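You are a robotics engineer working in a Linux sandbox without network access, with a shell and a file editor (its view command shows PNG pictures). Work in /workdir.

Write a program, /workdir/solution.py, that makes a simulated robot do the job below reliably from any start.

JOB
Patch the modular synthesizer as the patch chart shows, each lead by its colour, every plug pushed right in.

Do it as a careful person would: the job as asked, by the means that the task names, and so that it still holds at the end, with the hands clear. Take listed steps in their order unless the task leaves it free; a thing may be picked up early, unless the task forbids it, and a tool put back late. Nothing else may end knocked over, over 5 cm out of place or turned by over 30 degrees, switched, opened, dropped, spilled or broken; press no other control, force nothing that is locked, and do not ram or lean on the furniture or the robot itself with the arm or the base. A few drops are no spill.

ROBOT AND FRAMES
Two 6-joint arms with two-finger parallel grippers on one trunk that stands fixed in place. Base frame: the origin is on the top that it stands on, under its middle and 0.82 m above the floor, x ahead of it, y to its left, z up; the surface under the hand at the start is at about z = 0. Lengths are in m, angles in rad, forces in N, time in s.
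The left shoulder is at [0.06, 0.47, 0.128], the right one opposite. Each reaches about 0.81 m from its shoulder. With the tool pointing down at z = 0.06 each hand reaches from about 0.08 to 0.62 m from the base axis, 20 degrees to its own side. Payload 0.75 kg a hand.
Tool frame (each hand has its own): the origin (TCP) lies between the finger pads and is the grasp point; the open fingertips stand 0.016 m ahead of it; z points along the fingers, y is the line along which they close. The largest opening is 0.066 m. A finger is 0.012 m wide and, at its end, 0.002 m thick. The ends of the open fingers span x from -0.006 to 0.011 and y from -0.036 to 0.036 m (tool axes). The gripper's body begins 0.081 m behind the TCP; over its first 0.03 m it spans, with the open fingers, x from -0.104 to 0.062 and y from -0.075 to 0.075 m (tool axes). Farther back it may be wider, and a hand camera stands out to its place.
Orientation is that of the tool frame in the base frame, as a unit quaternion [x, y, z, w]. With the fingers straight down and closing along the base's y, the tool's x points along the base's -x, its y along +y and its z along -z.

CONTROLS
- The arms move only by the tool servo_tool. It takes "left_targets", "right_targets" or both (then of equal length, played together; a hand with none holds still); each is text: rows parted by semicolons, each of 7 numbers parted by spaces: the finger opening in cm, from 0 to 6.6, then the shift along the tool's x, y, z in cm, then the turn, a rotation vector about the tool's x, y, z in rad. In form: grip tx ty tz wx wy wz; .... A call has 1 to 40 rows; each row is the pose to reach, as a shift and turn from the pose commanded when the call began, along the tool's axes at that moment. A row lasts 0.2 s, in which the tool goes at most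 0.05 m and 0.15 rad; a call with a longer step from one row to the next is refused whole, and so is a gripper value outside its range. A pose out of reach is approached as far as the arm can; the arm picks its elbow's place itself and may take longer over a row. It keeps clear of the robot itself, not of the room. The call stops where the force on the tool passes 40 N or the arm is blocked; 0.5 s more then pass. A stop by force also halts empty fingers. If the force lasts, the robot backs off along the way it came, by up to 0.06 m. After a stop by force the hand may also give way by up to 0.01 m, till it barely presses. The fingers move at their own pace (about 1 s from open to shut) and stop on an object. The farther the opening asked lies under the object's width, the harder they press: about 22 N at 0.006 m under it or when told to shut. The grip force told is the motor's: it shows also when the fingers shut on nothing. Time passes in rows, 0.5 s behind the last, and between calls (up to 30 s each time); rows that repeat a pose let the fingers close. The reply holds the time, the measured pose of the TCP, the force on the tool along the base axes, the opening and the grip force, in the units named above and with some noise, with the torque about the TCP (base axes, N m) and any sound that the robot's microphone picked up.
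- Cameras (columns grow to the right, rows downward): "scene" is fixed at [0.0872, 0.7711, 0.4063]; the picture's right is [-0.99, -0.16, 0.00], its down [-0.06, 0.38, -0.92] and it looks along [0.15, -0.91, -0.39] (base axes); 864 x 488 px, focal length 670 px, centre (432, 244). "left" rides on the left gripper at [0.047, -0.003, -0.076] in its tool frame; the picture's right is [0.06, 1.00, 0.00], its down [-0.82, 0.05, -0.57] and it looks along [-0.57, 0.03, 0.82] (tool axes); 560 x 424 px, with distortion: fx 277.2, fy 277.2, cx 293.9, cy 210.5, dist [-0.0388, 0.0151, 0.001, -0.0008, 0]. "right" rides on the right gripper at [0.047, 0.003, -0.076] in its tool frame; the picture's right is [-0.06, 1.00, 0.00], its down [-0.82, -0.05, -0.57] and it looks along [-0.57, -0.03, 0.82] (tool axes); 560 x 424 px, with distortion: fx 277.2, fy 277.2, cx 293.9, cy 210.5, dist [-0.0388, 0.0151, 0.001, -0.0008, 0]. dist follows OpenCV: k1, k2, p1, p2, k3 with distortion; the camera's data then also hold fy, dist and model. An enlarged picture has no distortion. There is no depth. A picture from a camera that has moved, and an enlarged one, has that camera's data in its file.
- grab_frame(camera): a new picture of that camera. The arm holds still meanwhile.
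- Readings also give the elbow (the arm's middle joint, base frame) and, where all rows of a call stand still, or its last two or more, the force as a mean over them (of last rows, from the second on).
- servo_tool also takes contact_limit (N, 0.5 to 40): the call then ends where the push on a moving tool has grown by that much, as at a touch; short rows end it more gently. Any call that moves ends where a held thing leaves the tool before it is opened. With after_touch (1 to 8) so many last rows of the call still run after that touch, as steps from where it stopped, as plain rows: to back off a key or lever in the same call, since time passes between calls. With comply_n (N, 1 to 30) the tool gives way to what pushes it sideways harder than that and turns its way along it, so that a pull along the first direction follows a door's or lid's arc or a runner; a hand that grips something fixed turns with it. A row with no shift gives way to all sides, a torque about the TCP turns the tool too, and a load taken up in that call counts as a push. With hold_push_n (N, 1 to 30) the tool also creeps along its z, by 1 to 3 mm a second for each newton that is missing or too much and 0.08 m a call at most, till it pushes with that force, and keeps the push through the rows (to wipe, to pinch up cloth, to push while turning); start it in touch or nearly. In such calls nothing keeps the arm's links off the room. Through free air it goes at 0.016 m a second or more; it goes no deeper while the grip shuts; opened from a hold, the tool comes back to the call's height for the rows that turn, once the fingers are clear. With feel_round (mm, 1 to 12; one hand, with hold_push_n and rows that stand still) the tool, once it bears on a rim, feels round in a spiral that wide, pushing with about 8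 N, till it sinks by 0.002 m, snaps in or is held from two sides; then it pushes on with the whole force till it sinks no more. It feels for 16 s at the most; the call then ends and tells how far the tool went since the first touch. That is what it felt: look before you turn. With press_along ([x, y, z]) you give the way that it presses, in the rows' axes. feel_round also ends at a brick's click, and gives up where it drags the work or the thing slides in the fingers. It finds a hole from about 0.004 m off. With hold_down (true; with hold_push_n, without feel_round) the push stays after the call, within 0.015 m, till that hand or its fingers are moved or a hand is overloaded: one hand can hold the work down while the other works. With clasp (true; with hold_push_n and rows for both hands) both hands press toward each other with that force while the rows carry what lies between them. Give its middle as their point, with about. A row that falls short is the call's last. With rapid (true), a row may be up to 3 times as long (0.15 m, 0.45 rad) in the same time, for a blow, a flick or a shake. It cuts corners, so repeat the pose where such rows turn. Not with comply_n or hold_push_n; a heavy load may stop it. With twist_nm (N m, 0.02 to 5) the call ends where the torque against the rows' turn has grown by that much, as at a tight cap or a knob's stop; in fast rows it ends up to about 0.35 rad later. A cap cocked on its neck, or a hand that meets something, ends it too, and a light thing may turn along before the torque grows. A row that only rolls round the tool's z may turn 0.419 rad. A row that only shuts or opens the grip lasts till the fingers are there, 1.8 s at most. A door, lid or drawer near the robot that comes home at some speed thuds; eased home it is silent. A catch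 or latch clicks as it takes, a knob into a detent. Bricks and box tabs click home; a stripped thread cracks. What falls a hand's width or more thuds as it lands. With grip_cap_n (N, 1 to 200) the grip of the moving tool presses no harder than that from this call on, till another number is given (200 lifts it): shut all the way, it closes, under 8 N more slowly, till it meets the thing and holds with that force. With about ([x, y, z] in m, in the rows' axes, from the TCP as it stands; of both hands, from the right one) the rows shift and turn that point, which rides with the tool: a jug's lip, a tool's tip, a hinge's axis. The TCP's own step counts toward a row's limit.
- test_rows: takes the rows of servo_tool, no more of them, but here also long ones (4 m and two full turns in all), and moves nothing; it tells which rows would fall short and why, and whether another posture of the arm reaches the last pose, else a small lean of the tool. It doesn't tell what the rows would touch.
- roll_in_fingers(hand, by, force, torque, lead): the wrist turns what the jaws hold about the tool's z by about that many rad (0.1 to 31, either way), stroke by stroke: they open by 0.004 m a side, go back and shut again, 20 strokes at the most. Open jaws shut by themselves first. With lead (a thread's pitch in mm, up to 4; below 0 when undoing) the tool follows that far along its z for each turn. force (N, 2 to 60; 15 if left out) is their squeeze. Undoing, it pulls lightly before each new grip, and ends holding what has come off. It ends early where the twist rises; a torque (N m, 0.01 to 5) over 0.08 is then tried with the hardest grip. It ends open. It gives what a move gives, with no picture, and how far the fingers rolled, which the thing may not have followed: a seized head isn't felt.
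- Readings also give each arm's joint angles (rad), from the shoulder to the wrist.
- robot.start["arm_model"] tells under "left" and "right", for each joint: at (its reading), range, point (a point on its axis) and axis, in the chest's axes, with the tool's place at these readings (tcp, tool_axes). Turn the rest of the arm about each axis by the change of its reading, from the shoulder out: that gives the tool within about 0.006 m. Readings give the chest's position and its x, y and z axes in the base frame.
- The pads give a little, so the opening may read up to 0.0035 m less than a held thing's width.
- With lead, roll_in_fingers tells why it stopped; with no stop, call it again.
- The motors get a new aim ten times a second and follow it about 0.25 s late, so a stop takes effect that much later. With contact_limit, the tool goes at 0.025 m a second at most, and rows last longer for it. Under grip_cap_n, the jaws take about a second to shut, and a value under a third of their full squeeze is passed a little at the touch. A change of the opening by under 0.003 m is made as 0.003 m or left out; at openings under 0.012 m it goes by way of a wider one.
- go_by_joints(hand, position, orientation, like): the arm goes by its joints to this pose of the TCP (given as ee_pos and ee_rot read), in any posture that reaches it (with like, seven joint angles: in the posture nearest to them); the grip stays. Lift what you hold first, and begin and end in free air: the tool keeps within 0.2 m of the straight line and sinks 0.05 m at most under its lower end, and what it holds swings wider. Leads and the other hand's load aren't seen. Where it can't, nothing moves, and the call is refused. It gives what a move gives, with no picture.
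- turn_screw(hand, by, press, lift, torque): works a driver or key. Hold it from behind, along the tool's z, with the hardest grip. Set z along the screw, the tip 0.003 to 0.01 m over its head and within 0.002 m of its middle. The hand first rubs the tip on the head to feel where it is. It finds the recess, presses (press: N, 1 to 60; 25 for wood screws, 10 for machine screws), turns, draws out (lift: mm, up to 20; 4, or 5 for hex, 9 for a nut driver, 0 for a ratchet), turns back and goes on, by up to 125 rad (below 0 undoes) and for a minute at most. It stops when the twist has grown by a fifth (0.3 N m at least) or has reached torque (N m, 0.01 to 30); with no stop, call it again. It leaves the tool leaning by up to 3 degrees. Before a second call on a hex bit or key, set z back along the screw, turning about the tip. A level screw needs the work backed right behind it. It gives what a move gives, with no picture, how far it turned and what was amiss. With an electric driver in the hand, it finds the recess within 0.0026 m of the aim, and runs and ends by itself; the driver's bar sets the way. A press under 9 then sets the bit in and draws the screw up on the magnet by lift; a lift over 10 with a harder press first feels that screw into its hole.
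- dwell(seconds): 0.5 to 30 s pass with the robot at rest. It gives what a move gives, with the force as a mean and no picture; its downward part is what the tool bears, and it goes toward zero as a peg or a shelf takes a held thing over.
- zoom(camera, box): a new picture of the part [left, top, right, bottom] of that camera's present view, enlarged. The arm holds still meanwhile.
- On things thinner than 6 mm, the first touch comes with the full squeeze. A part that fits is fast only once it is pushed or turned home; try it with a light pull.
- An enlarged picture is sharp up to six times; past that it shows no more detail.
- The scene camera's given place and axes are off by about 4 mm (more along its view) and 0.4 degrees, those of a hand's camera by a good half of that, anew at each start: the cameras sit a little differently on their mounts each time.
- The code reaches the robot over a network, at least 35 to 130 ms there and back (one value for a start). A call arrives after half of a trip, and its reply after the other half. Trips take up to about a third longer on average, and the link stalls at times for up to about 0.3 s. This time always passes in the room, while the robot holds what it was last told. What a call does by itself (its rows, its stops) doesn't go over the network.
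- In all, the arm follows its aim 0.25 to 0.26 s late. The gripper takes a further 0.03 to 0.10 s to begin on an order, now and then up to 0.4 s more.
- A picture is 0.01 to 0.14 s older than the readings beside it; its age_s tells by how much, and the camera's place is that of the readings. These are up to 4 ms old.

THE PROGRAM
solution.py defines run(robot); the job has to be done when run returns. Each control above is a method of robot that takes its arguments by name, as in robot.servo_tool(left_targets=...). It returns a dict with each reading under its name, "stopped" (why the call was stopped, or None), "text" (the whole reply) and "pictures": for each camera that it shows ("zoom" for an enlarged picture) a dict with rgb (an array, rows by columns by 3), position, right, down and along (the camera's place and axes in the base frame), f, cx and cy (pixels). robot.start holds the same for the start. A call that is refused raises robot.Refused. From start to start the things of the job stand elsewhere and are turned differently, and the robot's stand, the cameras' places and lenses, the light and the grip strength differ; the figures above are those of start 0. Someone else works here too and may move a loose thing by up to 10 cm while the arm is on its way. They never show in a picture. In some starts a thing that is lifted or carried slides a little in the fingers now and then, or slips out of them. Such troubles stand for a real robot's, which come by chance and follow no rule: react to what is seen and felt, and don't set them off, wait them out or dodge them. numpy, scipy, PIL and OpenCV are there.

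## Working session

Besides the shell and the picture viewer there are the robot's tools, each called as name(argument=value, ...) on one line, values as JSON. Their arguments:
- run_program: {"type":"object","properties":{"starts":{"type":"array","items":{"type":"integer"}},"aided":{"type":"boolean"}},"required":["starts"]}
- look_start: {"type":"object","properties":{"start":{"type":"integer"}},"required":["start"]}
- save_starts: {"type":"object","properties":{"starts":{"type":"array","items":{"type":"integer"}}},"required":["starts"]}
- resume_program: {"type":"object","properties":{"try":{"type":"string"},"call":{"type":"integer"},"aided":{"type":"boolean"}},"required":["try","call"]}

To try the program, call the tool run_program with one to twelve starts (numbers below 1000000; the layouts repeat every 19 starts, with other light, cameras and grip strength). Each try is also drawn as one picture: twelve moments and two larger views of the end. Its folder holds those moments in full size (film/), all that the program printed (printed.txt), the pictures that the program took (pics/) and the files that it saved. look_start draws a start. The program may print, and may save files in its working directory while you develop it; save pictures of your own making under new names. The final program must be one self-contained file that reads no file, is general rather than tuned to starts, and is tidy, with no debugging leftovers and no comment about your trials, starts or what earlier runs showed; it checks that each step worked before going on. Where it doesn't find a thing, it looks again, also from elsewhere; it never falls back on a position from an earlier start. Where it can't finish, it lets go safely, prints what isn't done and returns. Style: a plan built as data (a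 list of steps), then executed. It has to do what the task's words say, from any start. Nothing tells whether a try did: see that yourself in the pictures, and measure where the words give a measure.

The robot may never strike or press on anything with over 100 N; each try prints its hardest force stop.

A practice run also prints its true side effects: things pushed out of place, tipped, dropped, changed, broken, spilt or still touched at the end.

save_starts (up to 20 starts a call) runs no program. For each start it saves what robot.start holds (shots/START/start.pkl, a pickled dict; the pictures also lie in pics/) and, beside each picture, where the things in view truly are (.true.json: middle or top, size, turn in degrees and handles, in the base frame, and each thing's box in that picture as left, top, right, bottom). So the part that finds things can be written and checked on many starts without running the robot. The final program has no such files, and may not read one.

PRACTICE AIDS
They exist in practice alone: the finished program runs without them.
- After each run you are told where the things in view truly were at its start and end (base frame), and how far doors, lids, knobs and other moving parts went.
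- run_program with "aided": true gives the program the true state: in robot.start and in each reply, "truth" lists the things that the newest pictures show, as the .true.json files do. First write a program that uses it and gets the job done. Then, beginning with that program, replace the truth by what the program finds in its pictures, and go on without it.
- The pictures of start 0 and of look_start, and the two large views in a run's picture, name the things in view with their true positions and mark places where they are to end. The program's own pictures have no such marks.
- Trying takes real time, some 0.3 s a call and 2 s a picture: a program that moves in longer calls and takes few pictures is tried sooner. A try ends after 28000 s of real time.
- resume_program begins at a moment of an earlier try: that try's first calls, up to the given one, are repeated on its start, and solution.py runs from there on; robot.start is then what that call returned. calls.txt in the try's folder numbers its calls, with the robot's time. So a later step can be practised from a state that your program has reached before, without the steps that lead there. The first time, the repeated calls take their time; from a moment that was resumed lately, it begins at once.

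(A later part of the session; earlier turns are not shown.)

```bash
cd /workdir; cat dev/sv.py; cat dev/wrap.py | head -150
```

```text
exec(open('/workdir/dev/lib.py').read())
run=sys.argv[1]; cols=int(sys.argv[2]); w=int(sys.argv[3]); ims=[]
for a in sys.argv[4:]:
    if a[0]=='s':
        for f in sorted(glob.glob(f'/workdir/runs/{run}*/{a}*.jpg')):
            im=cv2.imread(f); im=(255*(im/255.)**.75).astype(np.uint8); im=cv2.resize(im,(w,im.shape[0]*w//im.shape[1]),interpolation=cv2.INTER_AREA); cv2.putText(im,os.path.basename(f)[:-4],(3,14),0,.5,(255,255,255),1); ims.append(im)
        continue
    lo,_,hi=a.partition('-')
    for n in range(int(lo),int(hi or lo)+1):
        v=V(run,n); im=draw_plug(v,v.fit) if getattr(v,'fit',None) is not None else (255*(v.rgb[:,:,::-1]/255.)**.75).astype(np.uint8)
        im=draw_cords(v,im.copy()); im=cv2.resize(im,(w,im.shape[0]*w//im.shape[1]),interpolation=cv2.INTER_AREA); cv2.putText(im,f'{n} {v.handname}',(3,14),0,.5,(255,255,255),1); ims.append(im)
tile(ims,cols)


import pickle, sys, time, os, traceback
np.set_printoptions(precision=3, suppress=True, linewidth=200)
_log=None; _n=[0,0]; _job=[None]; _print=say
def log(*w):
    global _log
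    if _log is None: _log=open('log.txt','w')
    j=_job[0]; print((' '.join(map(str,(f"[{_n[0]} {j.link.state['t']:.0f}s]" if j else '',*w)))).replace('np.float64','').replace('array','').replace('np.','').replace('([','[').replace('])',']').replace('  ',' ').replace(' ,',',').replace(', ',','),file=_log,flush=True)
def say(*w):
    log('SAY',*w); _print(*w)
def dump(name,view,png=False):
    d={k:v for k,v in view.__dict__.items() if k not in('hand','chroma','light','tint','ground','free')}; d['handname']=view.hand.name if hasattr(view,'hand') else 'scene'
    d['rgb']=cv2.imencode('.jpg',view.rgb[:,:,::-1],[cv2.IMWRITE_JPEG_QUALITY,97,cv2.IMWRITE_JPEG_SAMPLING_FACTOR,0x111111])[1]
    pickle.dump(d,open(name+'.pkl','wb'))
def mm(x): return np.round(np.asarray(x)*1000,1)
def desc(h): return f"{mm(h[0])}{np.round(np.degrees([np.arctan2(h[1][0],h[1][2]),h[1][1]]))}"
_call=Link.call
def call(self,control,**a):
    r=_call(self,control,**a); _n[0]+=1
    ex=[l for l in r['text'].split('\n') if not l.startswith(('t:','left_','right_','chest','left joints','right joints'))]
    if r.get('stopped') or (control=='servo_tool' and any(k in r['text'] for k in('out of reach','thud','click','sound'))): log('REPLY',r.get('stopped'),ex)
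    return r
Link.call=call
_look=Hand.look
def look(self,*a):
    v=_look(self,*a); _n[1]+=1; v.n=_n[1]; dump(f'v{v.n:03d}',v); return v
Hand.look=look
def scene(job,tag):
    if not SCENE: return
    sc=View(job.scene0); u=np.clip(sc.project(job.panel.centre+[0,0,.05]),[230,130],[864-230,488-130])
    v=job.link.call('zoom',camera='scene',box=[int(x) for x in (u[0]-230,u[1]-130,u[0]+230,u[1]+130)])['pictures']['zoom']
    cv2.imwrite(f's{_n[0]:04d}_{tag}.jpg',v['rgb'][:,:,::-1])
def _mark(views,colour,fit,guess):
    for v in views: v.fit=fit; v.colour=colour; v.guess=guess; dump(f'v{v.n:03d}',v)
_measure=measure_plug
def measure_plug(views,colour,guess):
    p=_measure(views,colour,guess)
    q=None if p is None else fit_plug(views,colour,p,(.001,.001,.02),.001)[1][0]
    log('  measure',[v.n for v in views],None if p is None else (mm(p[0]),np.round(p[1],2),'d',mm(p[0]-guess[0]),np.round(q,2)))
    _mark(views,colour,p or guess,guess); return p
_mpin=measure_pin
def measure_pin(views,colour,guess):
    p,s=_mpin(views,colour,guess); q=fit_plug(views,colour,p,(.001,.001,.02),.001,True)[1]
    log('  pin',[v.n for v in views],s,'dtip',mm(p[0]+PIN*p[1]-guess[0]-PIN*guess[1]),np.round(q[0],1),np.round(q[2],1),'shift',[None if v.shift is None else mm(v.shift[:2]) for v in views][:2])
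    _mark(views,colour,p,guess); return p,s
_mseat=measure_seat
def measure_seat(views,colour,place):
    h=_mseat(views,colour,place); log('  seat',name_of(colour),[v.n for v in views],h and mm(h)); _mark(views,colour,(place+(h or 0)*UP,-UP),(place,-UP)); return h
_trace=trace_cord
def trace_cord(views,colour,*a,**k):
    c,s=_trace(views,colour,*a,**k); log('  trace',name_of(colour),[v.n for v in views],len(a),round(s,2),'zmax',mm(c[:,2].max()),'mid',mm(c[len(c)//2]).round())
    for v in views: v.cords=dict(getattr(v,'cords',{}),**{name_of(colour):c}); dump(f'v{v.n:03d}',v)
    return c,s
_search=search_plugs
def search_plugs(views,colour,near,within,*a):
    r=_search(views,colour,near,within,*a); im=[likeness(v,colour) for v in views]
    log('  search',name_of(colour),[v.n for v in views],[(mm(p[0]).round().tolist(),np.round(p[1],1).tolist(),round(float(plug_scores(views,im,middle_of(p)[None],p[1][None])[0]),2)) for p in r]); return r
def traced(name,after=None,shot=False):
    f=getattr(Job,name)
    def g(self,*a,**k):
        if not after: log(name,*[getattr(x,'name',x) for x in a if isinstance(x,(Hand,Lead)) or (isinstance(x,tuple) and isinstance(x[0],int))])
        r=f(self,*a,**k)
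        if after: log('  '+name,after(self,a,r))
        if shot: scene(self,name)
        return r
    setattr(Job,name,g)
for _m in('calibrate','read_chart','find_leads','survey','locate','press_again','lay_down','recover','plug_in','inspect','examine','pull_free','tidy','still_home'): traced(_m)
for _m in('pick_up','hand_over','set_plug'): traced(_m,shot=True)
traced('dress')
traced('close_on',lambda s,a,r:(a[0].name,desc(a[1]),'w',a[0].read('width'),'at',mm(a[0].pose()[0]),'z',np.round(a[0].pose()[1][:,2],2),'err',mm(a[0].pose()[0]-a[2][0])))
traced('sight_pin',lambda s,a,r:(a[0].name,desc(a[0].hold)))
traced('pull_cord',lambda s,a,r:r is not None and mm(r),shot=True)
traced('draw_out',shot=True)
_sg=Hand.set_grip
def sg(self,o,**k):
    w0=(self.read('width'),self.read('grasp_force')); _sg(self,o,**k)
    if o<.01 and sys._getframe(1).f_code.co_name=='close_on': log('  grip force',self.read('grasp_force'))
    if o<.01 and sys._getframe(1).f_code.co_name=='pull_cord': log('  cord width',self.name,self.read('width'),self.read('grasp_force'),mm(self.pose()[0]),np.round(self.pose()[1][:,2],2))
    if o>.01 and sys._getframe(1).f_code.co_name=='pull_cord': log('  cord end',w0)
Hand.set_grip=sg
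_route=Room.route
def route(self,hand,goal):
    p=_route(self,hand,goal)
    if p is None: log('  no route',hand.name)
    else:
        pose=hand.chain.true_pose(p); b=brush(pose,hand.opening(),self.cords_for(hand),0.03); st=0 if hand.hold is None else self.stretch(to_world(pose,hand.hold)).max()
        if b.max()>0.9 or st>.2: log('  route',hand.name,sys._getframe(2).f_code.co_name,len(p),'brush',[(i,round(x,1)) for i,x in enumerate(b) if x>.9][:8],'stretch',round(st,3))
    return p
Room.route=route
_sink=Hand.sink
def sink(self,depth,tip):
    f=lambda:(lambda a,b:mm(a+b@tip))(*self.pose()); a=f(); _sink(self,depth,tip); log('  sink',a,f())
Hand.sink=sink
_pg=Room.plan_grasp
def pg(self,hand,plug,c):
    g=_pg(self,hand,plug,c); log('  grasp',hand.name,g and (round(g.cost,1),desc(g.hold),g.opening),{k:round(v,1) for k,v in c.items()}); return g
Room.plan_grasp=pg
traced('stray',lambda s,a,r:mm(r))
_miss=Hand.miss; _ms=[]
def miss(self,*a):
    m=_miss(self,*a); c=sys._getframe(1).f_code.co_name
    if c=='close_on' or (c=='settle' and sys._getframe(2).f_code.co_name=='close_on'):
        if not _ms or norm(_ms[-1]-m)>1e-6: _ms.append(m)
        if c=='close_on':
            if norm(m)>.0015: log('  miss',self.name,mm(m),self.read('contact_force'))
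            _ms.clear()
    return m
Hand.miss=miss
_settle=Hand.settle
def settle(self,*a):
    r=_settle(self,*a); f=self.read('contact_force')
    if r or f[2]>17: log('  settle',self.name,r,f,mm(self.miss(a[0],a[1],a[3])))
    return r
Hand.settle=settle
traced('enter',lambda s,a,r:(r,mm(s.height(*a)),a[0].read('contact_force'),'x',np.round(a[2][:,0],2)))
traced('push',lambda s,a,r:(mm(s.height(*a[:3])),a[0].read('contact_force')))
traced('place_panel',lambda s,a,r:(r,mm(s.panel.stand)))
_say0=say
def say(*w):
    e=sys.exc_info()[1]
    if e is not None and not isinstance(e,Trouble): log(traceback.format_exc())
    _say0(*w)
def save(job,k):
    link=job.link; robot=link.robot; link.robot=None; st=link.state; link.state={k:v for k,v in st.items() if k!='pictures'}
    pickle.dump(({k:v for k,v in job.__dict__.items() if k not in('hands','link','room','leads','panel')}|{'panel':job.panel.stand,'readings':link.state},
        [{k:v for k,v in h.__dict__.items() if k not in('link','other','chain','lens')}|{'errors':h.chain.errors} for h in job.hands],
        [l.__dict__ for l in job.leads],None,_n,None),open(f'state{k:02d}.pkl','wb'))
    link.robot=robot; link.state=st; log('STATE',k,'call',_n[0])
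def load(robot,f):
    d,hs,ls,pl,n,_=pickle.load(open(f,'rb'))
    class R: pass
    r=R(); r.start=d['start0']; job=Job(r); job.link.robot=robot; job.link.state=robot.start; job.__dict__.update(d); job.panel=Panel(*job.panel)
    for h,x in zip(job.hands,hs): h.chain.errors=x.pop('errors'); h.__dict__.update(x)
    job.leads=[Lead(l['colour'],*l['jacks']) for l in ls]
    for a,l in zip(job.leads,ls): a.__dict__.update(l)
    if pl is not None: job.plugged=set(pl)
    _n[:]=n; job.refurnish(); return job
def steps(job,k):
    for _ in range(ROUNDS):
        if not job.undone(): break
        for step in job.patch_steps():
            if step[0]=='plug_in':
                if k: save(job,k)
                if k>=STEPS: return
                k+=1
            execute(job,[step])
    execute(job,[('withdraw',)]); save(job,k+1); _print('undone',[(l.name,j) for l,j in job.undone()])
def run(robot):
    try:
```

```bash
cd /workdir; python3 dev/sv.py 041_start21 2 760 s2468 s2528 s2556 s2575
```

```text
(no output)
```

View /workdir/tmp/m.png

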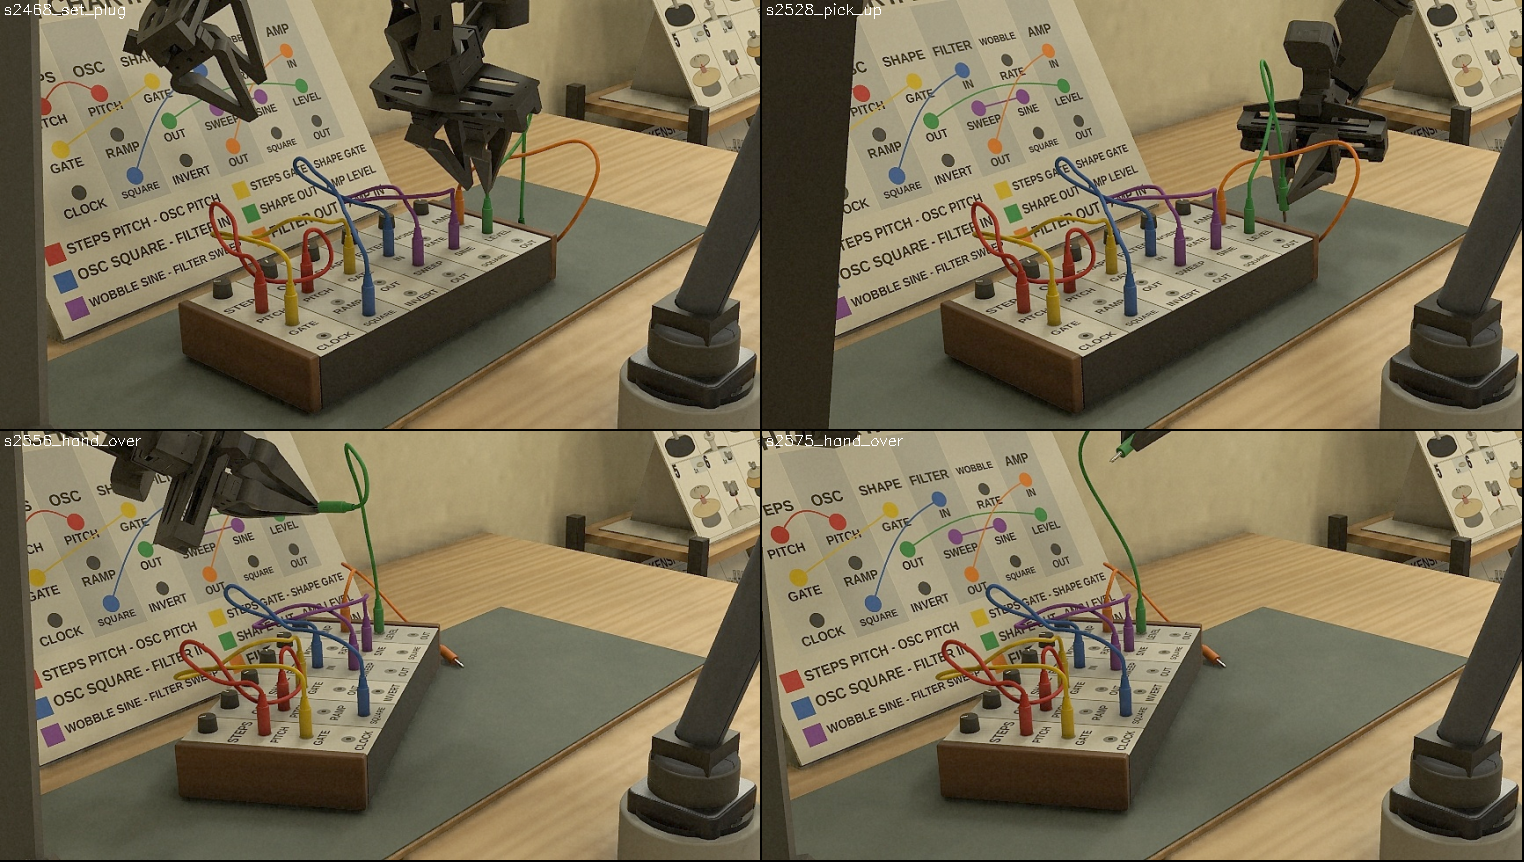

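```bash
cd /workdir; sed -n 540,665p runs/041_start21/log.txt | cut -c1-200
```

```text
[1452 2373s]  trace red [229,230,231,232,233] 2 -0.03 zmax 96.2 mid [306. 114. 80.]
[1452 2373s]  trace blue [229,230,231,232,233] 2 0.08 zmax 142.2 mid [336. 17. 122.]
[1452 2373s]  trace purple [229,230,231,232,233] 2 0.15 zmax 115.3 mid [353. -8. 91.]
[1460 2388s]  measure [234,235] ([ 302.2,-110.8, 76.2],[ 0.03,-0.03,-1. ],'d',[-0.8,0.9,1.5],[0.63,0.95])
[1460 2388s]  pin [234,235] True dtip [-0.5 0.3 -0.1] [0.6 1. ] [1. 0.9] shift [[0.8,0.2],[0.8,0.2]]
[1460 2388s]  sight_pin ('left','[ 9.4 -0. 21.4][25. -0.]')
[1470 2407s]  sink [ 303.5 -110.8  59.9] [ 303.1 -110.1  53.1]
[1472 2410s]  push ((6.4),[0.9,-4.0,12.3]
[1472 2410s]  enter (True,(6.4),[0.9,-4.0,12.3],'x',[-0.64,0.64,-0.42])
[1477 2416s]  push ((-0.8),[3.0,-5.9,18.9]
[1480 2417s]  seat orange [236,237] -0.4
[1485 2421s]  seat orange [238,239] -0.2
[1486 2421s] survey
[1498 2449s]  place_panel (True,[286.9, 9.6, 6. ])
[1498 2449s]  trace red [240,241,242] 2 0.35 zmax 103.9 mid [296. 86. 89.]
[1498 2449s]  trace yellow [240,241,242] 2 0.36 zmax 114.6 mid [387. 98. 83.]
[1498 2449s]  trace blue [240,241,242] 2 0.27 zmax 117.1 mid [257. 70. 117.]
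[1498 2449s]  trace purple [240,241,242] 2 0.44 zmax 114.3 mid [353. -9. 92.]
[1498 2449s]  search orange [240,241,242] []
[1498 2449s]  trace orange [240,241,242] 1 0.56 zmax 150.1 mid [ 255. -161. 108.]
[1502 2462s]  search orange [240,241,242,243] [[304.0,-112.0,52.0],[0.1,-0.1,-1.0],0.72)]
[1502 2462s]  trace orange [240,241,242,243] 1 0.53 zmax 155.9 mid [ 206. -168. 151.]
[1505 2470s]  search orange [240,241,242,243,244] [[304.0,-112.0,53.0],[0.1,-0.1,-1.0],0.72)]
[1505 2470s]  trace orange [240,241,242,243,244] 1 0.52 zmax 158.3 mid [ 207. -168. 151.]
[1505 2470s] STATE 9 call 1505
[1505 2470s] plug_in orange (3,2)
[1505 2470s] pick_up orange (3,2)
[1505 2470s] locate orange
[1513 2495s]  search orange [245,246] []
[1517 2503s]  search orange [245,246,247] []
[1523 2516s]  search orange [248,249] [[302.0,-113.0,54.0],[-0.0,-0.1,-1.0],0.81)]
[1527 2524s]  search orange [248,249,250] [[302.0,-113.0,54.0],[-0.0,-0.1,-1.0],0.81)]
[1534 2538s]  search orange [251,252] []
[1542 2555s]  search orange [253,254] []
[1549 2569s]  search orange [255,256] []
[1556 2582s]  search orange [257,258] []
[1563 2597s]  search orange [259,260] [[306.0,-109.0,50.0],[0.1,0.1,-1.0],0.71)]
[1570 2611s]  search orange [261,262] []
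[1577 2624s]  search orange [263,264] []
[1584 2639s]  search orange [265,266] []
[1584 2639s] SAY orange lead,jack (3,2): no loose orange plug is to be seen; trying again
[1584 2639s] recover orange (3,2)
[1584 2639s] survey
[1597 2665s]  place_panel (True,[286.9, 9.6, 6. ])
[1597 2665s]  trace red [267,268,269] 2 0.37 zmax 116.5 mid [304. 103. 100.]
[1597 2665s]  trace yellow [267,268,269] 2 0.44 zmax 113.2 mid [386. 99. 86.]
[1597 2665s]  trace blue [267,268,269] 2 0.43 zmax 140.6 mid [338. 22. 119.]
[1597 2665s]  trace purple [267,268,269] 2 0.48 zmax 110.8 mid [358. -10. 90.]
[1597 2665s]  search orange [267,268,269] [[302.0,-111.0,49.0],[-0.0,-0.1,-1.0],0.73)]
[1597 2665s]  trace orange [267,268,269] 1 0.78 zmax 158.2 mid [ 207. -169. 152.]
[1600 2675s]  search orange [267,268,269,270] [[304.0,-111.0,53.0],[0.1,-0.0,-1.0],0.75)]
[1600 2675s]  trace orange [267,268,269,270] 1 0.7 zmax 156.6 mid [ 207. -168. 152.]
[1603 2683s]  search orange [267,268,269,270,271] [[304.0,-112.0,54.0],[0.1,-0.1,-1.0],0.75),[528.0,-35.0,120.0],[-0.2,0.1,1.0],0.73)]
[1603 2683s]  trace orange [267,268,269,270,271] 1 0.64 zmax 159.1 mid [ 208. -169. 151.]
[1603 2683s] pick_up orange (3,2)
[1603 2683s] locate orange
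[1610 2704s]  search orange [272,273] [[303.0,-111.0,52.0],[0.0,-0.0,-1.0],0.82)]
[1614 2712s]  search orange [272,273,274] [[303.0,-110.0,53.0],[-0.0,0.0,-1.0],0.83)]
[1621 2728s]  search orange [275,276] [[300.0,-114.0,56.0],[-0.1,-0.2,-1.0],0.77)]
[1625 2738s]  search orange [275,276,277] [[302.0,-113.0,55.0],[-0.0,-0.1,-1.0],0.84)]
[1632 2752s]  search orange [278,279] []
[1638 2764s]  search orange [280,281] [[304.0,-110.0,52.0],[0.1,-0.0,-1.0],0.84)]
[1646 2782s]  search orange [282,283] []
[1653 2795s]  search orange [284,285] []
[1662 2818s]  search orange [286,287] []
[1669 2832s]  search orange [288,289] []
[1676 2845s]  search orange [290,291] []
[1683 2858s]  search orange [292,293] []
[1683 2858s] SAY orange lead,jack (3,2): no loose orange plug is to be seen; trying again
[1683 2858s] recover orange (3,2)
[1683 2858s] survey
[1694 2880s]  place_panel (True,[286.9, 9.6, 6. ])
[1694 2880s]  trace red [294,295,296] 2 0.3 zmax 105.1 mid [295. 78. 84.]
[1694 2880s]  trace yellow [294,295,296] 2 0.4 zmax 115.0 mid [385. 100. 88.]
[1694 2880s]  trace blue [294,295,296] 2 0.27 zmax 141.4 mid [337. 18. 122.]
[1694 2880s]  trace purple [294,295,296] 2 0.46 zmax 110.9 mid [356. -12. 95.]
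[1694 2880s]  search orange [294,295,296] []
[1694 2880s]  trace orange [294,295,296] 1 0.58 zmax 159.9 mid [ 207. -170. 152.]
[1697 2888s]  search orange [294,295,296,297] []
[1697 2888s]  trace orange [294,295,296,297] 1 0.54 zmax 158.3 mid [ 206. -169. 152.]
[1701 2900s]  search orange [294,295,296,297,298] [[305.0,-114.0,55.0],[0.1,-0.1,-1.0],0.73)]
[1701 2900s]  trace orange [294,295,296,297,298] 1 0.55 zmax 159.7 mid [ 208. -169. 153.]
[1701 2900s] pick_up orange (3,2)
[1701 2900s] locate orange
[1707 2919s]  search orange [299,300] [[304.0,-110.0,49.0],[0.0,0.1,-1.0],0.78)]
[1711 2927s]  search orange [299,300,301] [[303.0,-110.0,53.0],[0.0,0.0,-1.0],0.85)]
[1718 2943s]  search orange [302,303] [[301.0,-115.0,57.0],[-0.0,-0.2,-1.0],0.8)]
[1722 2951s]  search orange [302,303,304] [[302.0,-111.0,53.0],[-0.0,-0.1,-1.0],0.82)]
[1729 2967s]  search orange [305,306] []
[1735 2980s]  search orange [307,308] [[527.0,-46.0,116.0],[-0.3,-0.7,0.7],0.72)]
[1741 2992s]  search orange [309,310] []
[1748 3007s]  search orange [311,312] []
[1756 3026s]  search orange [313,314] []
[1762 3037s]  search orange [315,316] []
[1770 3052s]  search orange [317,318] []
[1777 3066s]  search orange [319,320] []
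[1777 3066s] SAY orange lead,jack (3,2): no loose orange plug is to be seen; trying again
[1777 3066s] recover orange (3,2)
[1777 3066s] survey
[1788 3089s]  place_panel (True,[286.9, 9.6, 6. ])
[1788 3089s]  trace red [321,322,323] 2 0.27 zmax 102.6 mid [298. 88. 100.]
[1788 3089s]  trace yellow [321,322,323] 2 0.38 zmax 116.9 mid [385. 102. 84.]
[1788 3089s]  trace blue [321,322,323] 2 0.36 zmax 142.6 mid [338. 21. 120.]
[1788 3089s]  trace purple [321,322,323] 2 0.39 zmax 111.0 mid [352. -10. 93.]
[1788 3089s]  search orange [321,322,323] [[301.0,-111.0,51.0],[-0.1,-0.1,-1.0],0.73)]
[1788 3089s]  trace orange [321,322,323] 1 0.71 zmax 157.8 mid [ 207. -169. 152.]
[1791 3097s]  search orange [321,322,323,324] [[301.0,-111.0,49.0],[-0.1,-0.1,-1.0],0.73)]
[1791 3097s]  trace orange [321,322,323,324] 1 0.64 zmax 158.7 mid [ 208. -170. 153.]
[1794 3105s]  search orange [321,322,323,324,325] [[529.0,-34.0,122.0],[-0.1,-0.0,1.0],0.79),[532.0,-35.0,85.0],[0.1,-0.0,-1.0],0.79),[301.0,-111.0,50.0],[-0.1,-0.1,-1.0],0.73)]
[1794 3105s]  trace orange [321,322,323,324,325] 1 0.6 zmax 158.6 mid [ 206. -168. 152.]
[1794 3105s] pick_up orange (3,2)
[1794 3105s] locate orange
[1801 3124s]  search orange [326,327] []
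[1805 3134s]  search orange [326,327,328] []
[1812 3148s]  search orange [329,330] [[304.0,-108.0,45.0],[0.1,0.2,-1.0],0.75)]
[1818 3164s]  search orange [329,330,331] [[304.0,-109.0,48.0],[0.0,0.1,-1.0],0.78)]
[1826 3183s]  search orange [332,333] []
[1834 3202s]  search orange [334,335] []
[1841 3215s]  search orange [336,337] []
[1851 3238s]  search orange [338,339] [[302.0,-107.0,55.0],[-0.0,0.3,-1.0],0.74),[304.0,-110.0,54.0],[-0.1,0.9,-0.4],0.7)]
[1851 3238s]  grasp left ((12.5),'[21.3 0. 13.5][90. 0.]',(0.024)) {'left': (0.6),'right': (1.0)}
[1851 3238s]  grasp right ((3.3),'[11.  0. 29.8][25. 0.]',(0.024)) {'left': (0.6),'right': (1.0)}
[1859 3255s]  search orange [341,340] [[302.0,-110.0,89.0],[-0.0,0.0,1.0],0.8)]
[1859 3255s]  measure [341,340] None
[1859 3255s] SAY orange lead,jack (3,2): the orange plug is not where it was seen; trying again
[1859 3255s] recover orange (3,2)
```

```bash
cd /workdir; python3 dev/sv.py 041_start21 3 560 240-251
```

```text
(no output)
```

View /workdir/tmp/m.png

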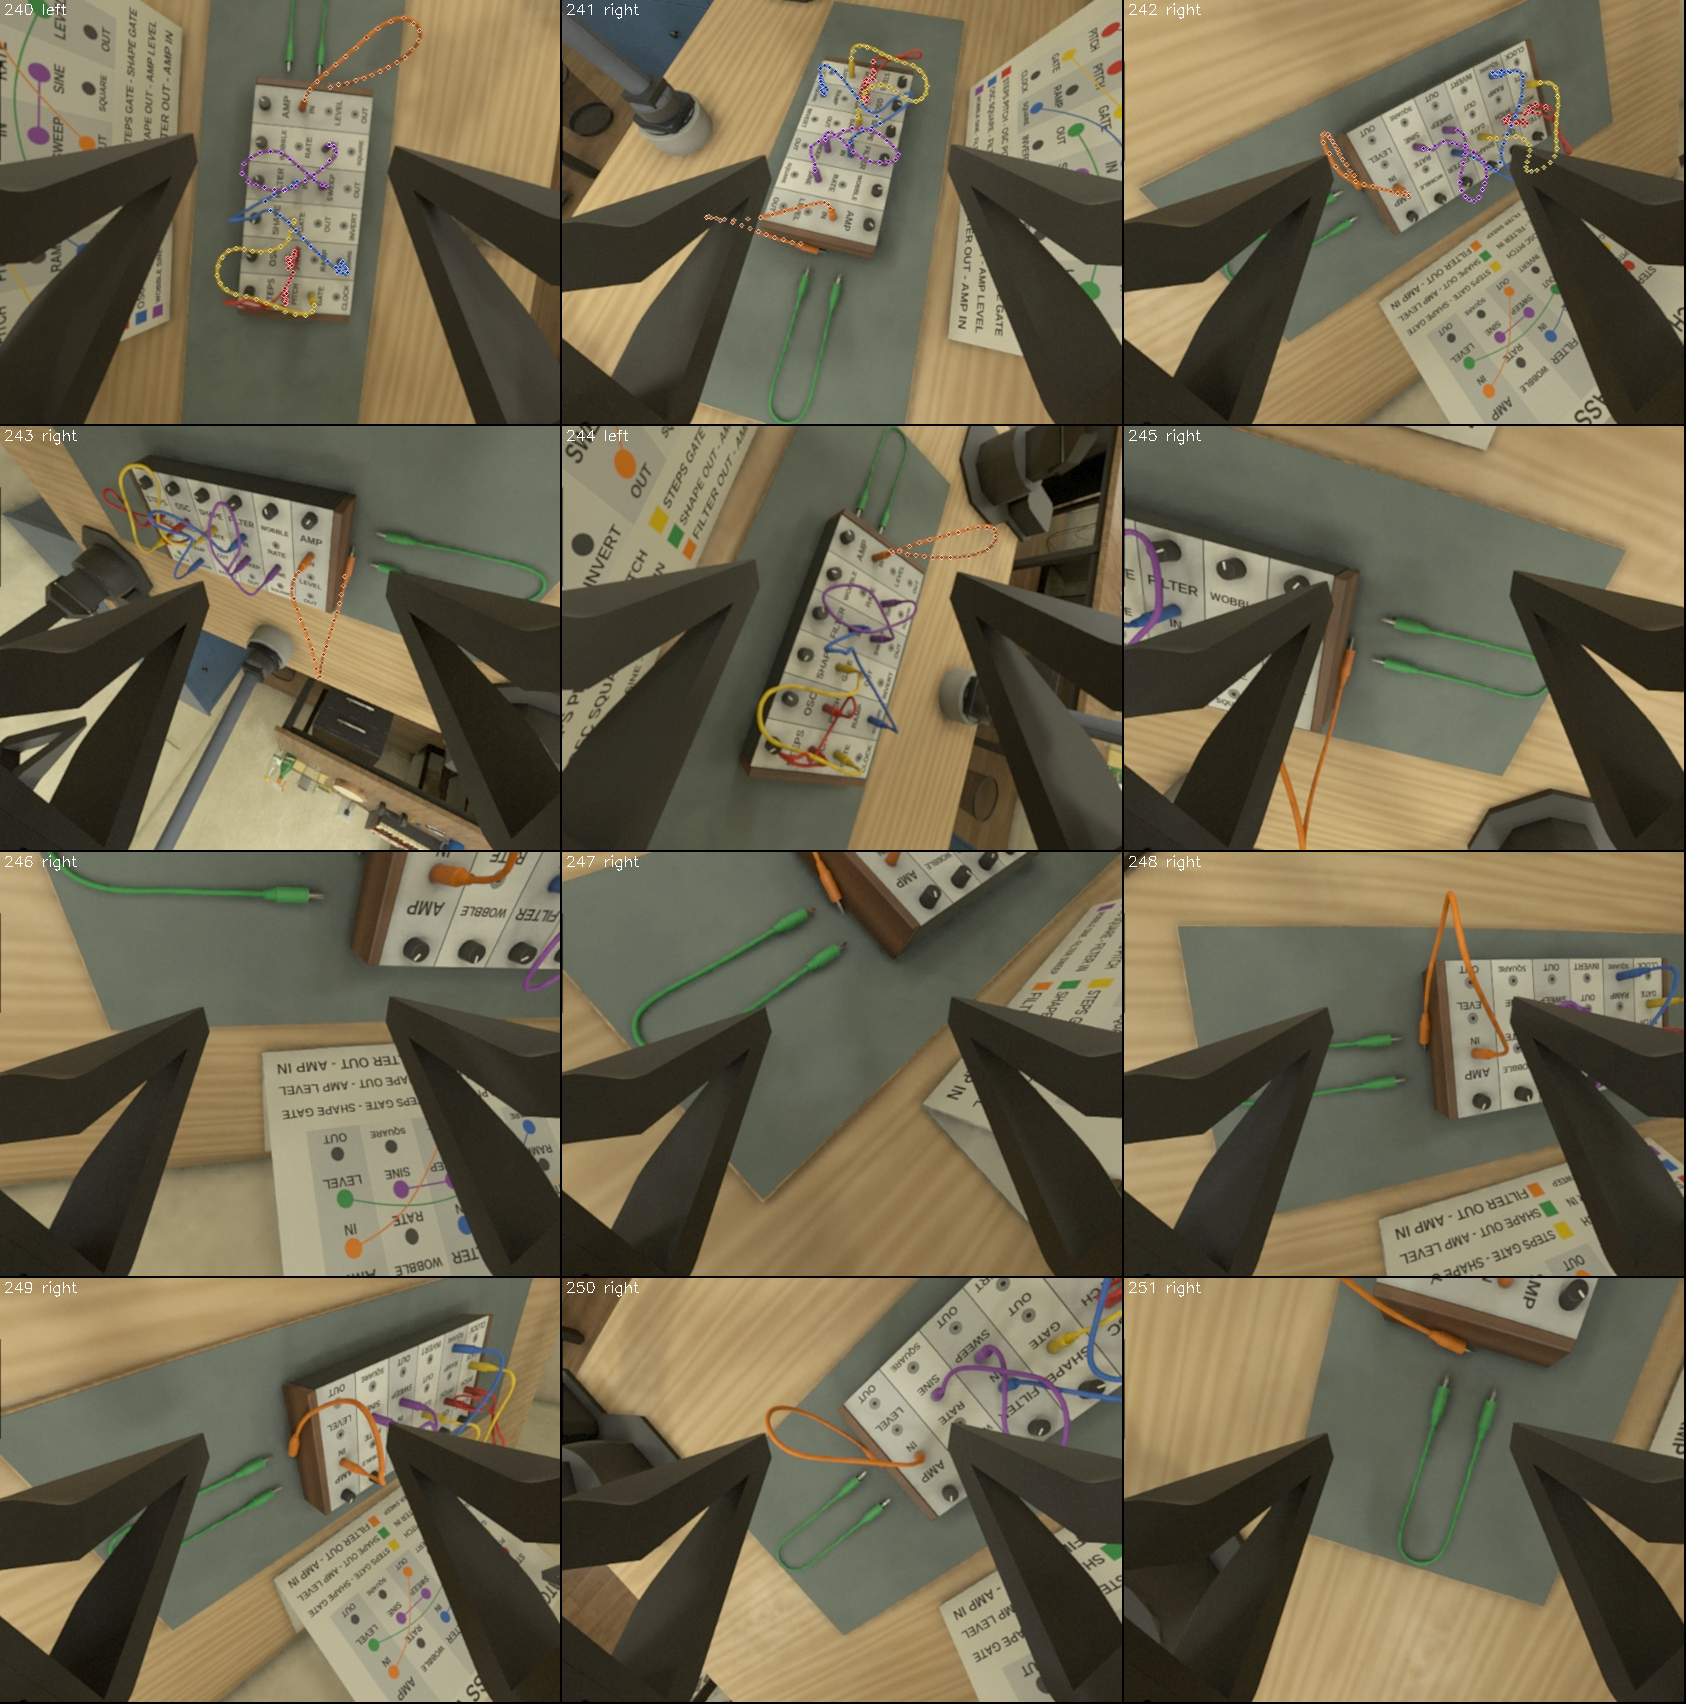

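```bash
cd /workdir; cat src/d_plug.py src/d_plug2.py
```

```text
# ---------------------------------------------------------------- seeing plugs

# A plug's pose is a pair: the middle of its shoulder, where the pin leaves the barrel, and the
# way its pin points.
PIN, BARREL, RELIEF, PIN_RADIUS, BARREL_RADIUS = 0.0137, 0.024, 0.0095, 0.00175, 0.005
FLANK = np.r_[np.c_[np.linspace(0.001, 0.022, 15), np.full(15, BARREL_RADIUS)],
              np.c_[np.linspace(0.0255, 0.0325, 6), np.linspace(0.0037, 0.0029, 6)]]
RIMS = [(0.0, BARREL_RADIUS, (0.1, 0.3, 0.45, 0.55, 0.65, 0.75, 0.85), 1),
        (BARREL, 0.0047, (0.9,), -1), (BARREL + RELIEF, 0.0028, (0.8,), -1)]


def middle_of(plug):
    return plug[0] - plug[1] * BARREL / 2


def to_world(pose, plug):
    return pose[0] + apply(pose[1], plug[0]), apply(pose[1], plug[1])


def to_tool(pose, plug):
    return (plug[0] - pose[0]) @ pose[1], plug[1] @ pose[1]


def chroma(rgb, white):
    """Colours as complex numbers: the angle is the hue and the length the saturation."""
    balanced = rgb / white * white.mean()
    arrow = balanced @ np.exp(2j * np.pi * np.arange(3) / 3)
    top = balanced.max(-1)
    return arrow / (np.abs(arrow) + 1e-6) * (top - balanced.min(-1)) / (top + 4)


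def is_warm(colour):
    """Whether a colour is among the reds and yellows, whose hues lie close together."""
    return -0.3 < np.angle(colour) < 1.2


def likeness(view, colour):
    """How much each pixel has of a colour: about 1 on a lead of that colour."""
    if not hasattr(view, "chroma"):
        smooth = cv2.GaussianBlur(view.rgb.astype(np.float32), (0, 0), 0.8)
        view.chroma, view.light = chroma(smooth, view.white), (smooth / view.white).max(2).astype(np.float32)
    ratio = view.chroma / colour
    tolerance = 0.2 if is_warm(colour) else 0.4 + 1.5 * beyond(0.35, view.light)
    return (np.minimum(np.abs(ratio), 1.1) * np.exp(-(np.angle(ratio) / tolerance) ** 4)).astype(np.float32)


def outline(plug, eye, flanks=FLANK, rims=RIMS):
    """Points on the outline of a plug as seen from `eye`, and the outward ways."""
    shoulder, axis = plug
    sight = unit(shoulder - eye)
    side, ahead, slant = unit(np.cross(axis, sight)), unit(axis - (axis @ sight) * sight), axis @ sight
    bulge = np.cross(side, axis) * np.sign(np.cross(side, axis) @ ahead + 1e-9)
    points = [shoulder - flanks[:, :1] * axis + sign * flanks[:, 1:] * side for sign in (1, -1)]
    ways = [np.tile(sign * side, (len(flanks), 1)) for sign in (1, -1)]
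    for back, radius, sines, sign in rims:
        sin = np.r_[sines, np.negative(sines)][:, None]
        cos = sign * np.sqrt(1 - sin ** 2)
        points.append(shoulder - back * axis + radius * (sin * side + cos * bulge))
        ways.append(sin * abs(slant) * side + cos * ahead)
    points, ways = np.vstack(points), np.vstack(ways)
    rays = unit(points - eye)
    return points, unit(ways - np.sum(ways * rays, 1, keepdims=True) * rays)


def pin_outline(plug, eye):
    """The same for the pin, as far as the barrel doesn't hide it."""
    slant = min(plug[1] @ unit(plug[0] - eye), 0.87)
    first = 0.001 + BARREL_RADIUS * max(slant, 0.0) / np.sqrt(1 - slant ** 2)
    flanks = np.c_[-np.linspace(first, PIN - 0.002, 9), np.full(9, PIN_RADIUS)]
    return outline(plug, eye, flanks, [(-PIN, 0.0008, (0.1, 0.3, 0.5), 1)])


def in_sight(view, points):
    """Which points lie in the picture and behind no part of either hand."""
    back = unit(view.place - points)
    seen = view.shows(view.project(points), 2)
    for pose, opening in view.hands:
        seen &= ~gripper(opening).blocks(into(pose, points + 0.001 * back), into(pose, view.place - 0.025 * back))
    return seen


def edges(view, image, points, ways, reach, either=False):
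    """How far outward of each point the image falls off (or changes `either` way), and how clearly."""
    if len(points) == 0:
        return np.zeros(0), np.zeros(0)
    steps = np.linspace(-reach, reach, 41)
    profile = view.sample(image, points[:, None] + steps[:, None] * ways[:, None])
    slope = np.gradient(ndimage.gaussian_filter1d(profile, 1.5, axis=1), axis=1)
    fall = np.abs(slope) if either else np.maximum(-slope, 0)
    peak = np.argmax((np.sqrt(fall) if either else fall) * np.exp(-(steps / reach) ** 2), axis=1)
    near = np.abs(steps - steps[peak, None]) <= max(reach / 4, 0.0003)
    return (fall * near) @ steps / (np.sum(fall * near, 1) + 1e-9), np.abs(np.sum(slope * near, 1))


def fit_plug(views, colour, guess, doubt=(0.004, 0.004, 0.15), reach=0.003, pin=False):
    """Fit a plug's outline to the views, from a guess whose place, height and way are off by about `doubt`.

    Returns the pose as the first view places it and, for each view, the shares of the outline in
    sight that were found: of the coloured part, of its rims and, if asked for, of the pin.  The
    other cameras may be a little out of place.
    """
    count, size = len(views), 6 + 4 * len(views)
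    parts = [(i, outline, likeness(view, colour)) for i, view in enumerate(views)]
    if pin:
        parts += [(i, pin_outline, 4 * np.log(cv2.GaussianBlur(view.grey(), (0, 0), 1.0) + 10))
                  for i, view in enumerate(views)]
    plug, slack = guess, np.zeros((count, 4))
    spread = np.r_[np.repeat(doubt, (2, 1, 3)), [1e-5, 1e-5, 1e-5, 0.0002],
                   np.tile([0.0004, 0.0004, 0.0004, 0.0002], count - 1)]
    for reach in (reach, reach, 0.6 * reach, 0.0012, 0.0008, 0.0008):
        centre, rows, found = middle_of(plug), [], []
        for k, (i, shape, image) in enumerate(parts):
            points, ways = shape(plug, views[i].place)
            seen = in_sight(views[i], points)
            if shape is pin_outline:
                seen &= views[i].sample(np.abs(views[i].chroma), (points + 0.001 * ways)[None])[0] < 0.4
            points, ways = points[seen], ways[seen]
            rows.append(np.zeros((len(points), size)))
            rows[-1][:, :6] = np.c_[ways, np.cross(points - centre, ways)]
            rows[-1][:, 6 + 4 * i:10 + 4 * i] = np.c_[ways, np.full(len(ways), shape is outline)]
            miss, clarity = edges(views[i], image, points + slack[i, :3], ways, reach, shape is pin_outline)
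            found.append([miss + ways @ slack[i, :3], clarity, np.full(len(ways), k),
                          np.flatnonzero(seen) >= 2 * len(FLANK)])
        rows, (misses, clarity, part, on_rim) = np.vstack(rows), np.hstack(found)
        back = np.r_[middle_of(guess) - centre, np.cross(plug[1], guess[1]), np.zeros(size - 6)]
        weight = clear = (clarity > 0.2) * 1.0
        for scale in (reach / 2, reach / 4, reach / 6):
            info = rows.T @ (rows * weight[:, None]) / scale ** 2 + np.diag(spread ** -2.0)
            x = np.linalg.solve(info, rows.T @ (misses * weight) / scale ** 2 + back / spread ** 2)
            weight = clear / (1 + ((rows @ x - misses) / scale) ** 2) ** 2
        axis, slack = turn(x[3:6]) @ plug[1], x[6:].reshape(-1, 4)
        plug = centre + x[:3] + axis * BARREL / 2, axis
    good = clear * (np.abs(rows @ x - misses) < 0.0003)

    def shares(first, among, least):
        return np.array([good[among & (part == k)].sum() / max(np.sum(among & (part == k)), least)
                         for k in range(first, first + count)])

    return plug, (shares(0, True, 20), shares(0, on_rim > 0, 10), shares(count, True, 20))


# Places on and beside a plug, as (behind the shoulder, aside), and what their colour counts for it.
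PATTERN = np.array([(0.001 * back, 0.001 * side, weight) for backs, sides, weight in (
    ((2, 7, 12, 17, 22), (-3.3, 3.3), 0.07), ((12, 27, 31, 36), (0,), 0.075),
    ((2, 7, 12, 17, 22), (-7.5, 7.5), -0.06), ((29, 34), (-5.8, 5.8), -0.06), ((-5, -9), (-2.5, 0, 2.5), -0.07))
    for back in backs for side in sides])


def plug_scores(views, images, middles, axes):
    """How well the two best views show plugs at these poses: up to 1."""
    scores = []
    for view, image in zip(views, images):
        sides = unit(np.cross(axes, middles - view.place))
        points = (middles[:, None] + (BARREL / 2 - PATTERN[:, :1]) * axes[:, None] + PATTERN[:, 1:2] * sides[:, None])
        scores.append(view.sample(image, points) @ PATTERN[:, 2])
    second, first = np.sort(scores, 0)[-2:]
    return 0.7 * second + 0.3 * first


def search_plugs(views, colour, near, within, least=0.7):
    """The poses at which two or more views show a plug of this colour near a point, best first."""
    rng, images, found = np.random.default_rng(0), [likeness(view, colour) for view in views], []
    ways = unit(rng.normal(size=(150, 3)) * [1, 1, 0.7])
    for view, image in zip(views, images):
        radius = BARREL_RADIUS * view.focal[0] / norm(near - view.place)
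        thick = cv2.GaussianBlur(image, (0, 0), 0.9 * radius)
        peaks = np.argwhere((thick == ndimage.maximum_filter(thick, int(3 * radius) + 1)) & (thick > 0.36))
        for v, u in sorted(peaks, key=lambda peak: -thick[tuple(peak)])[:6]:
            line = view.place + np.arange(0.06, 0.6, 0.003)[:, None] * view.rays([[u, v]])
            line = line[(line[:, 2] > 0.002) & (norm(line - near) < within)]
            if len(line):
                line = line[np.sort([w.sample(i, line[None])[0] for w, i in zip(views, images)], 0)[-2] > 0.3][:200]
            if len(line) == 0:
                continue
            middles, axes = np.repeat(line, len(ways), 0), np.tile(ways, (len(line), 1))
            for size in (1.0, 0.6, 0.35, 0.2, 0.0):
                scores = plug_scores(views, images, middles, axes)
                best = np.repeat(np.argsort(-scores)[:20], 40)
                middles = middles[best] + size * rng.normal(0, 0.003, (len(best), 3))
                axes = unit(axes[best] + size * rng.normal(0, 0.25, (len(best), 3)))
            found.append((scores.max(), (middles[0] + axes[0] * BARREL / 2, axes[0])))
    plugs = []
    for score, plug in sorted(found, key=lambda item: -item[0]):
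        if score > least and all(norm(middle_of(plug) - middle_of(other)) > 0.011 for other in plugs):
            plugs.append(plug)
    return plugs


def measure_plug(views, colour, guess):
    """The exact pose of a plug that is about at `guess`; None if the views don't show one there."""
    def refined(start):
        plug, shares = fit_plug(views, colour, fit_plug(views, colour, start, reach=0.004)[0])
        return plug, np.sort(shares[0])[-2:]

    plug, found = refined(guess)
    if found[0] < 0.55:
        for other, shares in map(refined, search_plugs(views, colour, middle_of(guess), 0.03, 0.55)[:2]):
            if shares[0] > 0.5 and shares.sum() > max(found.sum() + 0.2, 1.25):
                plug, found = other, shares
    return plug if found[0] > 0.25 and found[1] > 0.5 else None


def measure_pin(views, colour, guess):
    """The exact pose of a held plug whose pin stands out against the panel, and whether it is sure.

    The first view is the holder's own, which leaves the plug's distance and slant in doubt.
    """
    sight, tip = unit(guess[0] - views[0].place), guess[0] + PIN * guess[1]
    side, fits = unit(np.cross(guess[1], sight)), []
    for depth, tilt in itertools.product((0.0, -0.002, 0.002), (0.0, -0.1, 0.1)):
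        axis = spin(side, tilt) @ guess[1]
        fits.append(fit_plug(views, colour, (tip + depth * sight - PIN * axis, axis),
                             (0.003, 0.003, 0.1), 0.0015, pin=True))
    plug, (barrel, _, pin) = max(fits, key=lambda fit: np.sum(fit[1][0] + fit[1][2]))
    return plug, np.sum((pin > 0.65) & (barrel > 0.4)) >= 2


def measure_seat(views, colour, place):
    """How far a plug stands out of the jack at `place`; None if no view shows that.

    Only views from the side count, and only if they show the rim against the panel, with no cord along it.
    """
    heights = []
    for view in views:
        fits = [fit_plug([view], colour, (place + z * UP, -UP), (0.0002, 0.003, 0.02), 0.0015)
                for z in np.arange(0, 0.014, 0.0025) if unit(view.place - place)[2] < 0.92]
        plug, (whole, rims, _) = max(fits, key=lambda fit: fit[1][0] + fit[1][1], default=(None, (0, 0, 0)))
        if whole > 0.5 and rims > 0.7:
            rim, ways = outline(plug, view.place, FLANK[:0], RIMS[:1])
            if np.median(view.sample(np.abs(view.chroma), (rim + 0.0015 * ways)[None])) < 0.35:
                heights.append(plug[0][2] - place[2])
    return max(np.mean(heights), max(heights) - 0.001) if heights else None


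# ---------------------------------------------------------------- seeing cords

# A cord is a row of points, STEP apart, from the top of one plug to that of the other.
CORD, STEP = 0.3, 0.006


def top_of(plug, further=0.0):
    return plug[0] - plug[1] * (BARREL + RELIEF + further)


def arch(plug, other):
    """A guess at the cord between two plugs."""
    s = np.linspace(0, 1, round(CORD / STEP) + 1)[:, None]
    for reach in np.arange(0.02, 0.25, 0.01):
        cord = ((1 - s) ** 3 * top_of(plug) + 3 * (1 - s) ** 2 * s * top_of(plug, reach)
                + 3 * (1 - s) * s ** 2 * top_of(other, reach) + s ** 3 * top_of(other))
        if norm(np.diff(cord, axis=0)).sum() > CORD - 0.01:
            break
    return cord


def least_lengths(cord):
    """How much cord lies at least between each of its points and either end: a trace may stray where strands meet."""
    gaps = cdist(cord, cord)
    return shortest_path(gaps * (gaps < 0.012), indices=[0, len(cord) - 1]).T


def tint(rgb):
    return rgb @ np.exp(2j * np.pi * np.arange(3) / 3) / (rgb.max(-1) + 0.04)


def strands(view, colour):
    """The log odds, for each pixel, that a cord of this colour lies there over the pixels around it."""
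    if not hasattr(view, "ground"):
        view.tint = tint(cv2.GaussianBlur(view.rgb.astype(np.float32), (0, 0), 0.7) / view.white)
        view.ground = tint(cv2.medianBlur(view.rgb, 25) / view.white)
        pixels = np.mgrid[2:view.size[0]:4, 2:view.size[1]:4].T
        free = in_sight(view, view.place + 0.3 * view.rays(pixels)).reshape(pixels.shape[:2])
        view.free = cv2.resize(free.astype(np.float32), view.rgb.shape[1::-1]) > 0.9
    share = (view.tint - view.ground) / (0.8 * colour - view.ground + 1e-6)
    tolerance = 0.33 if is_warm(colour) else 0.6
    share = (np.clip(share.real, 0, 1) * np.exp(-(np.angle(share) / tolerance) ** 4)
             * (np.abs(colour - view.ground) > 0.2))
    covered = 0.12 * (np.abs(view.tint - view.ground) > 0.3)
    odds = (0.1 + cv2.GaussianBlur(np.maximum(share, covered), (0, 0), 1.0)) / 0.4
    return (view.free * np.log(odds)).astype(np.float32)


def trace_cord(views, colour, plug, other=None, length=CORD):
    """Follow a cord from a plug, up to the other one if that is known.

    Returns the cord, and how well the views bear it out: above 0 if at all.
    """
    rng, images, count = np.random.default_rng(0), [strands(view, colour) for view in views], round(length / STEP)
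    paths, ways, scores = top_of(plug)[None, None], -plug[1][None], np.zeros(1)
    for i in range(count):
        parents = np.repeat(np.arange(len(paths)), 16000 // len(paths))
        turned = unit(ways[parents] + rng.normal(0, 0.3, (len(parents), 3)) * rng.uniform(0.4, 1.5, (len(parents), 1)))
        points = paths[parents, -1] + STEP * turned
        gains = sum(view.sample(image, points[None])[0] for view, image in zip(views, images)) / len(views)
        totals = scores[parents] + gains - 1.5 * (1 - dot(turned, ways[parents])) - 300 * beyond(0.0, points[:, 2])
        if other is not None:
            left = STEP * (count - 1 - i)
            totals -= 100 * beyond(norm(points - top_of(other, min(left, 0.01))), beyond(left, 0.01) + 0.004)
        order = np.argsort(-totals)
        cells = np.floor(np.c_[points / 0.005, turned / 0.6][order]) @ 200.0 ** np.arange(6)
        keep = order[np.sort(np.unique(cells, return_index=True)[1])[:1000]]
        paths, ways = np.concatenate([paths[parents[keep]], points[keep, None]], 1), turned[keep]
        scores = totals[keep] - 0.8 * np.any(norm(paths[:, :-4] - paths[:, -1:]) < 0.0045, axis=1)
    return paths[np.argmax(scores)], scores.max() / count
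```

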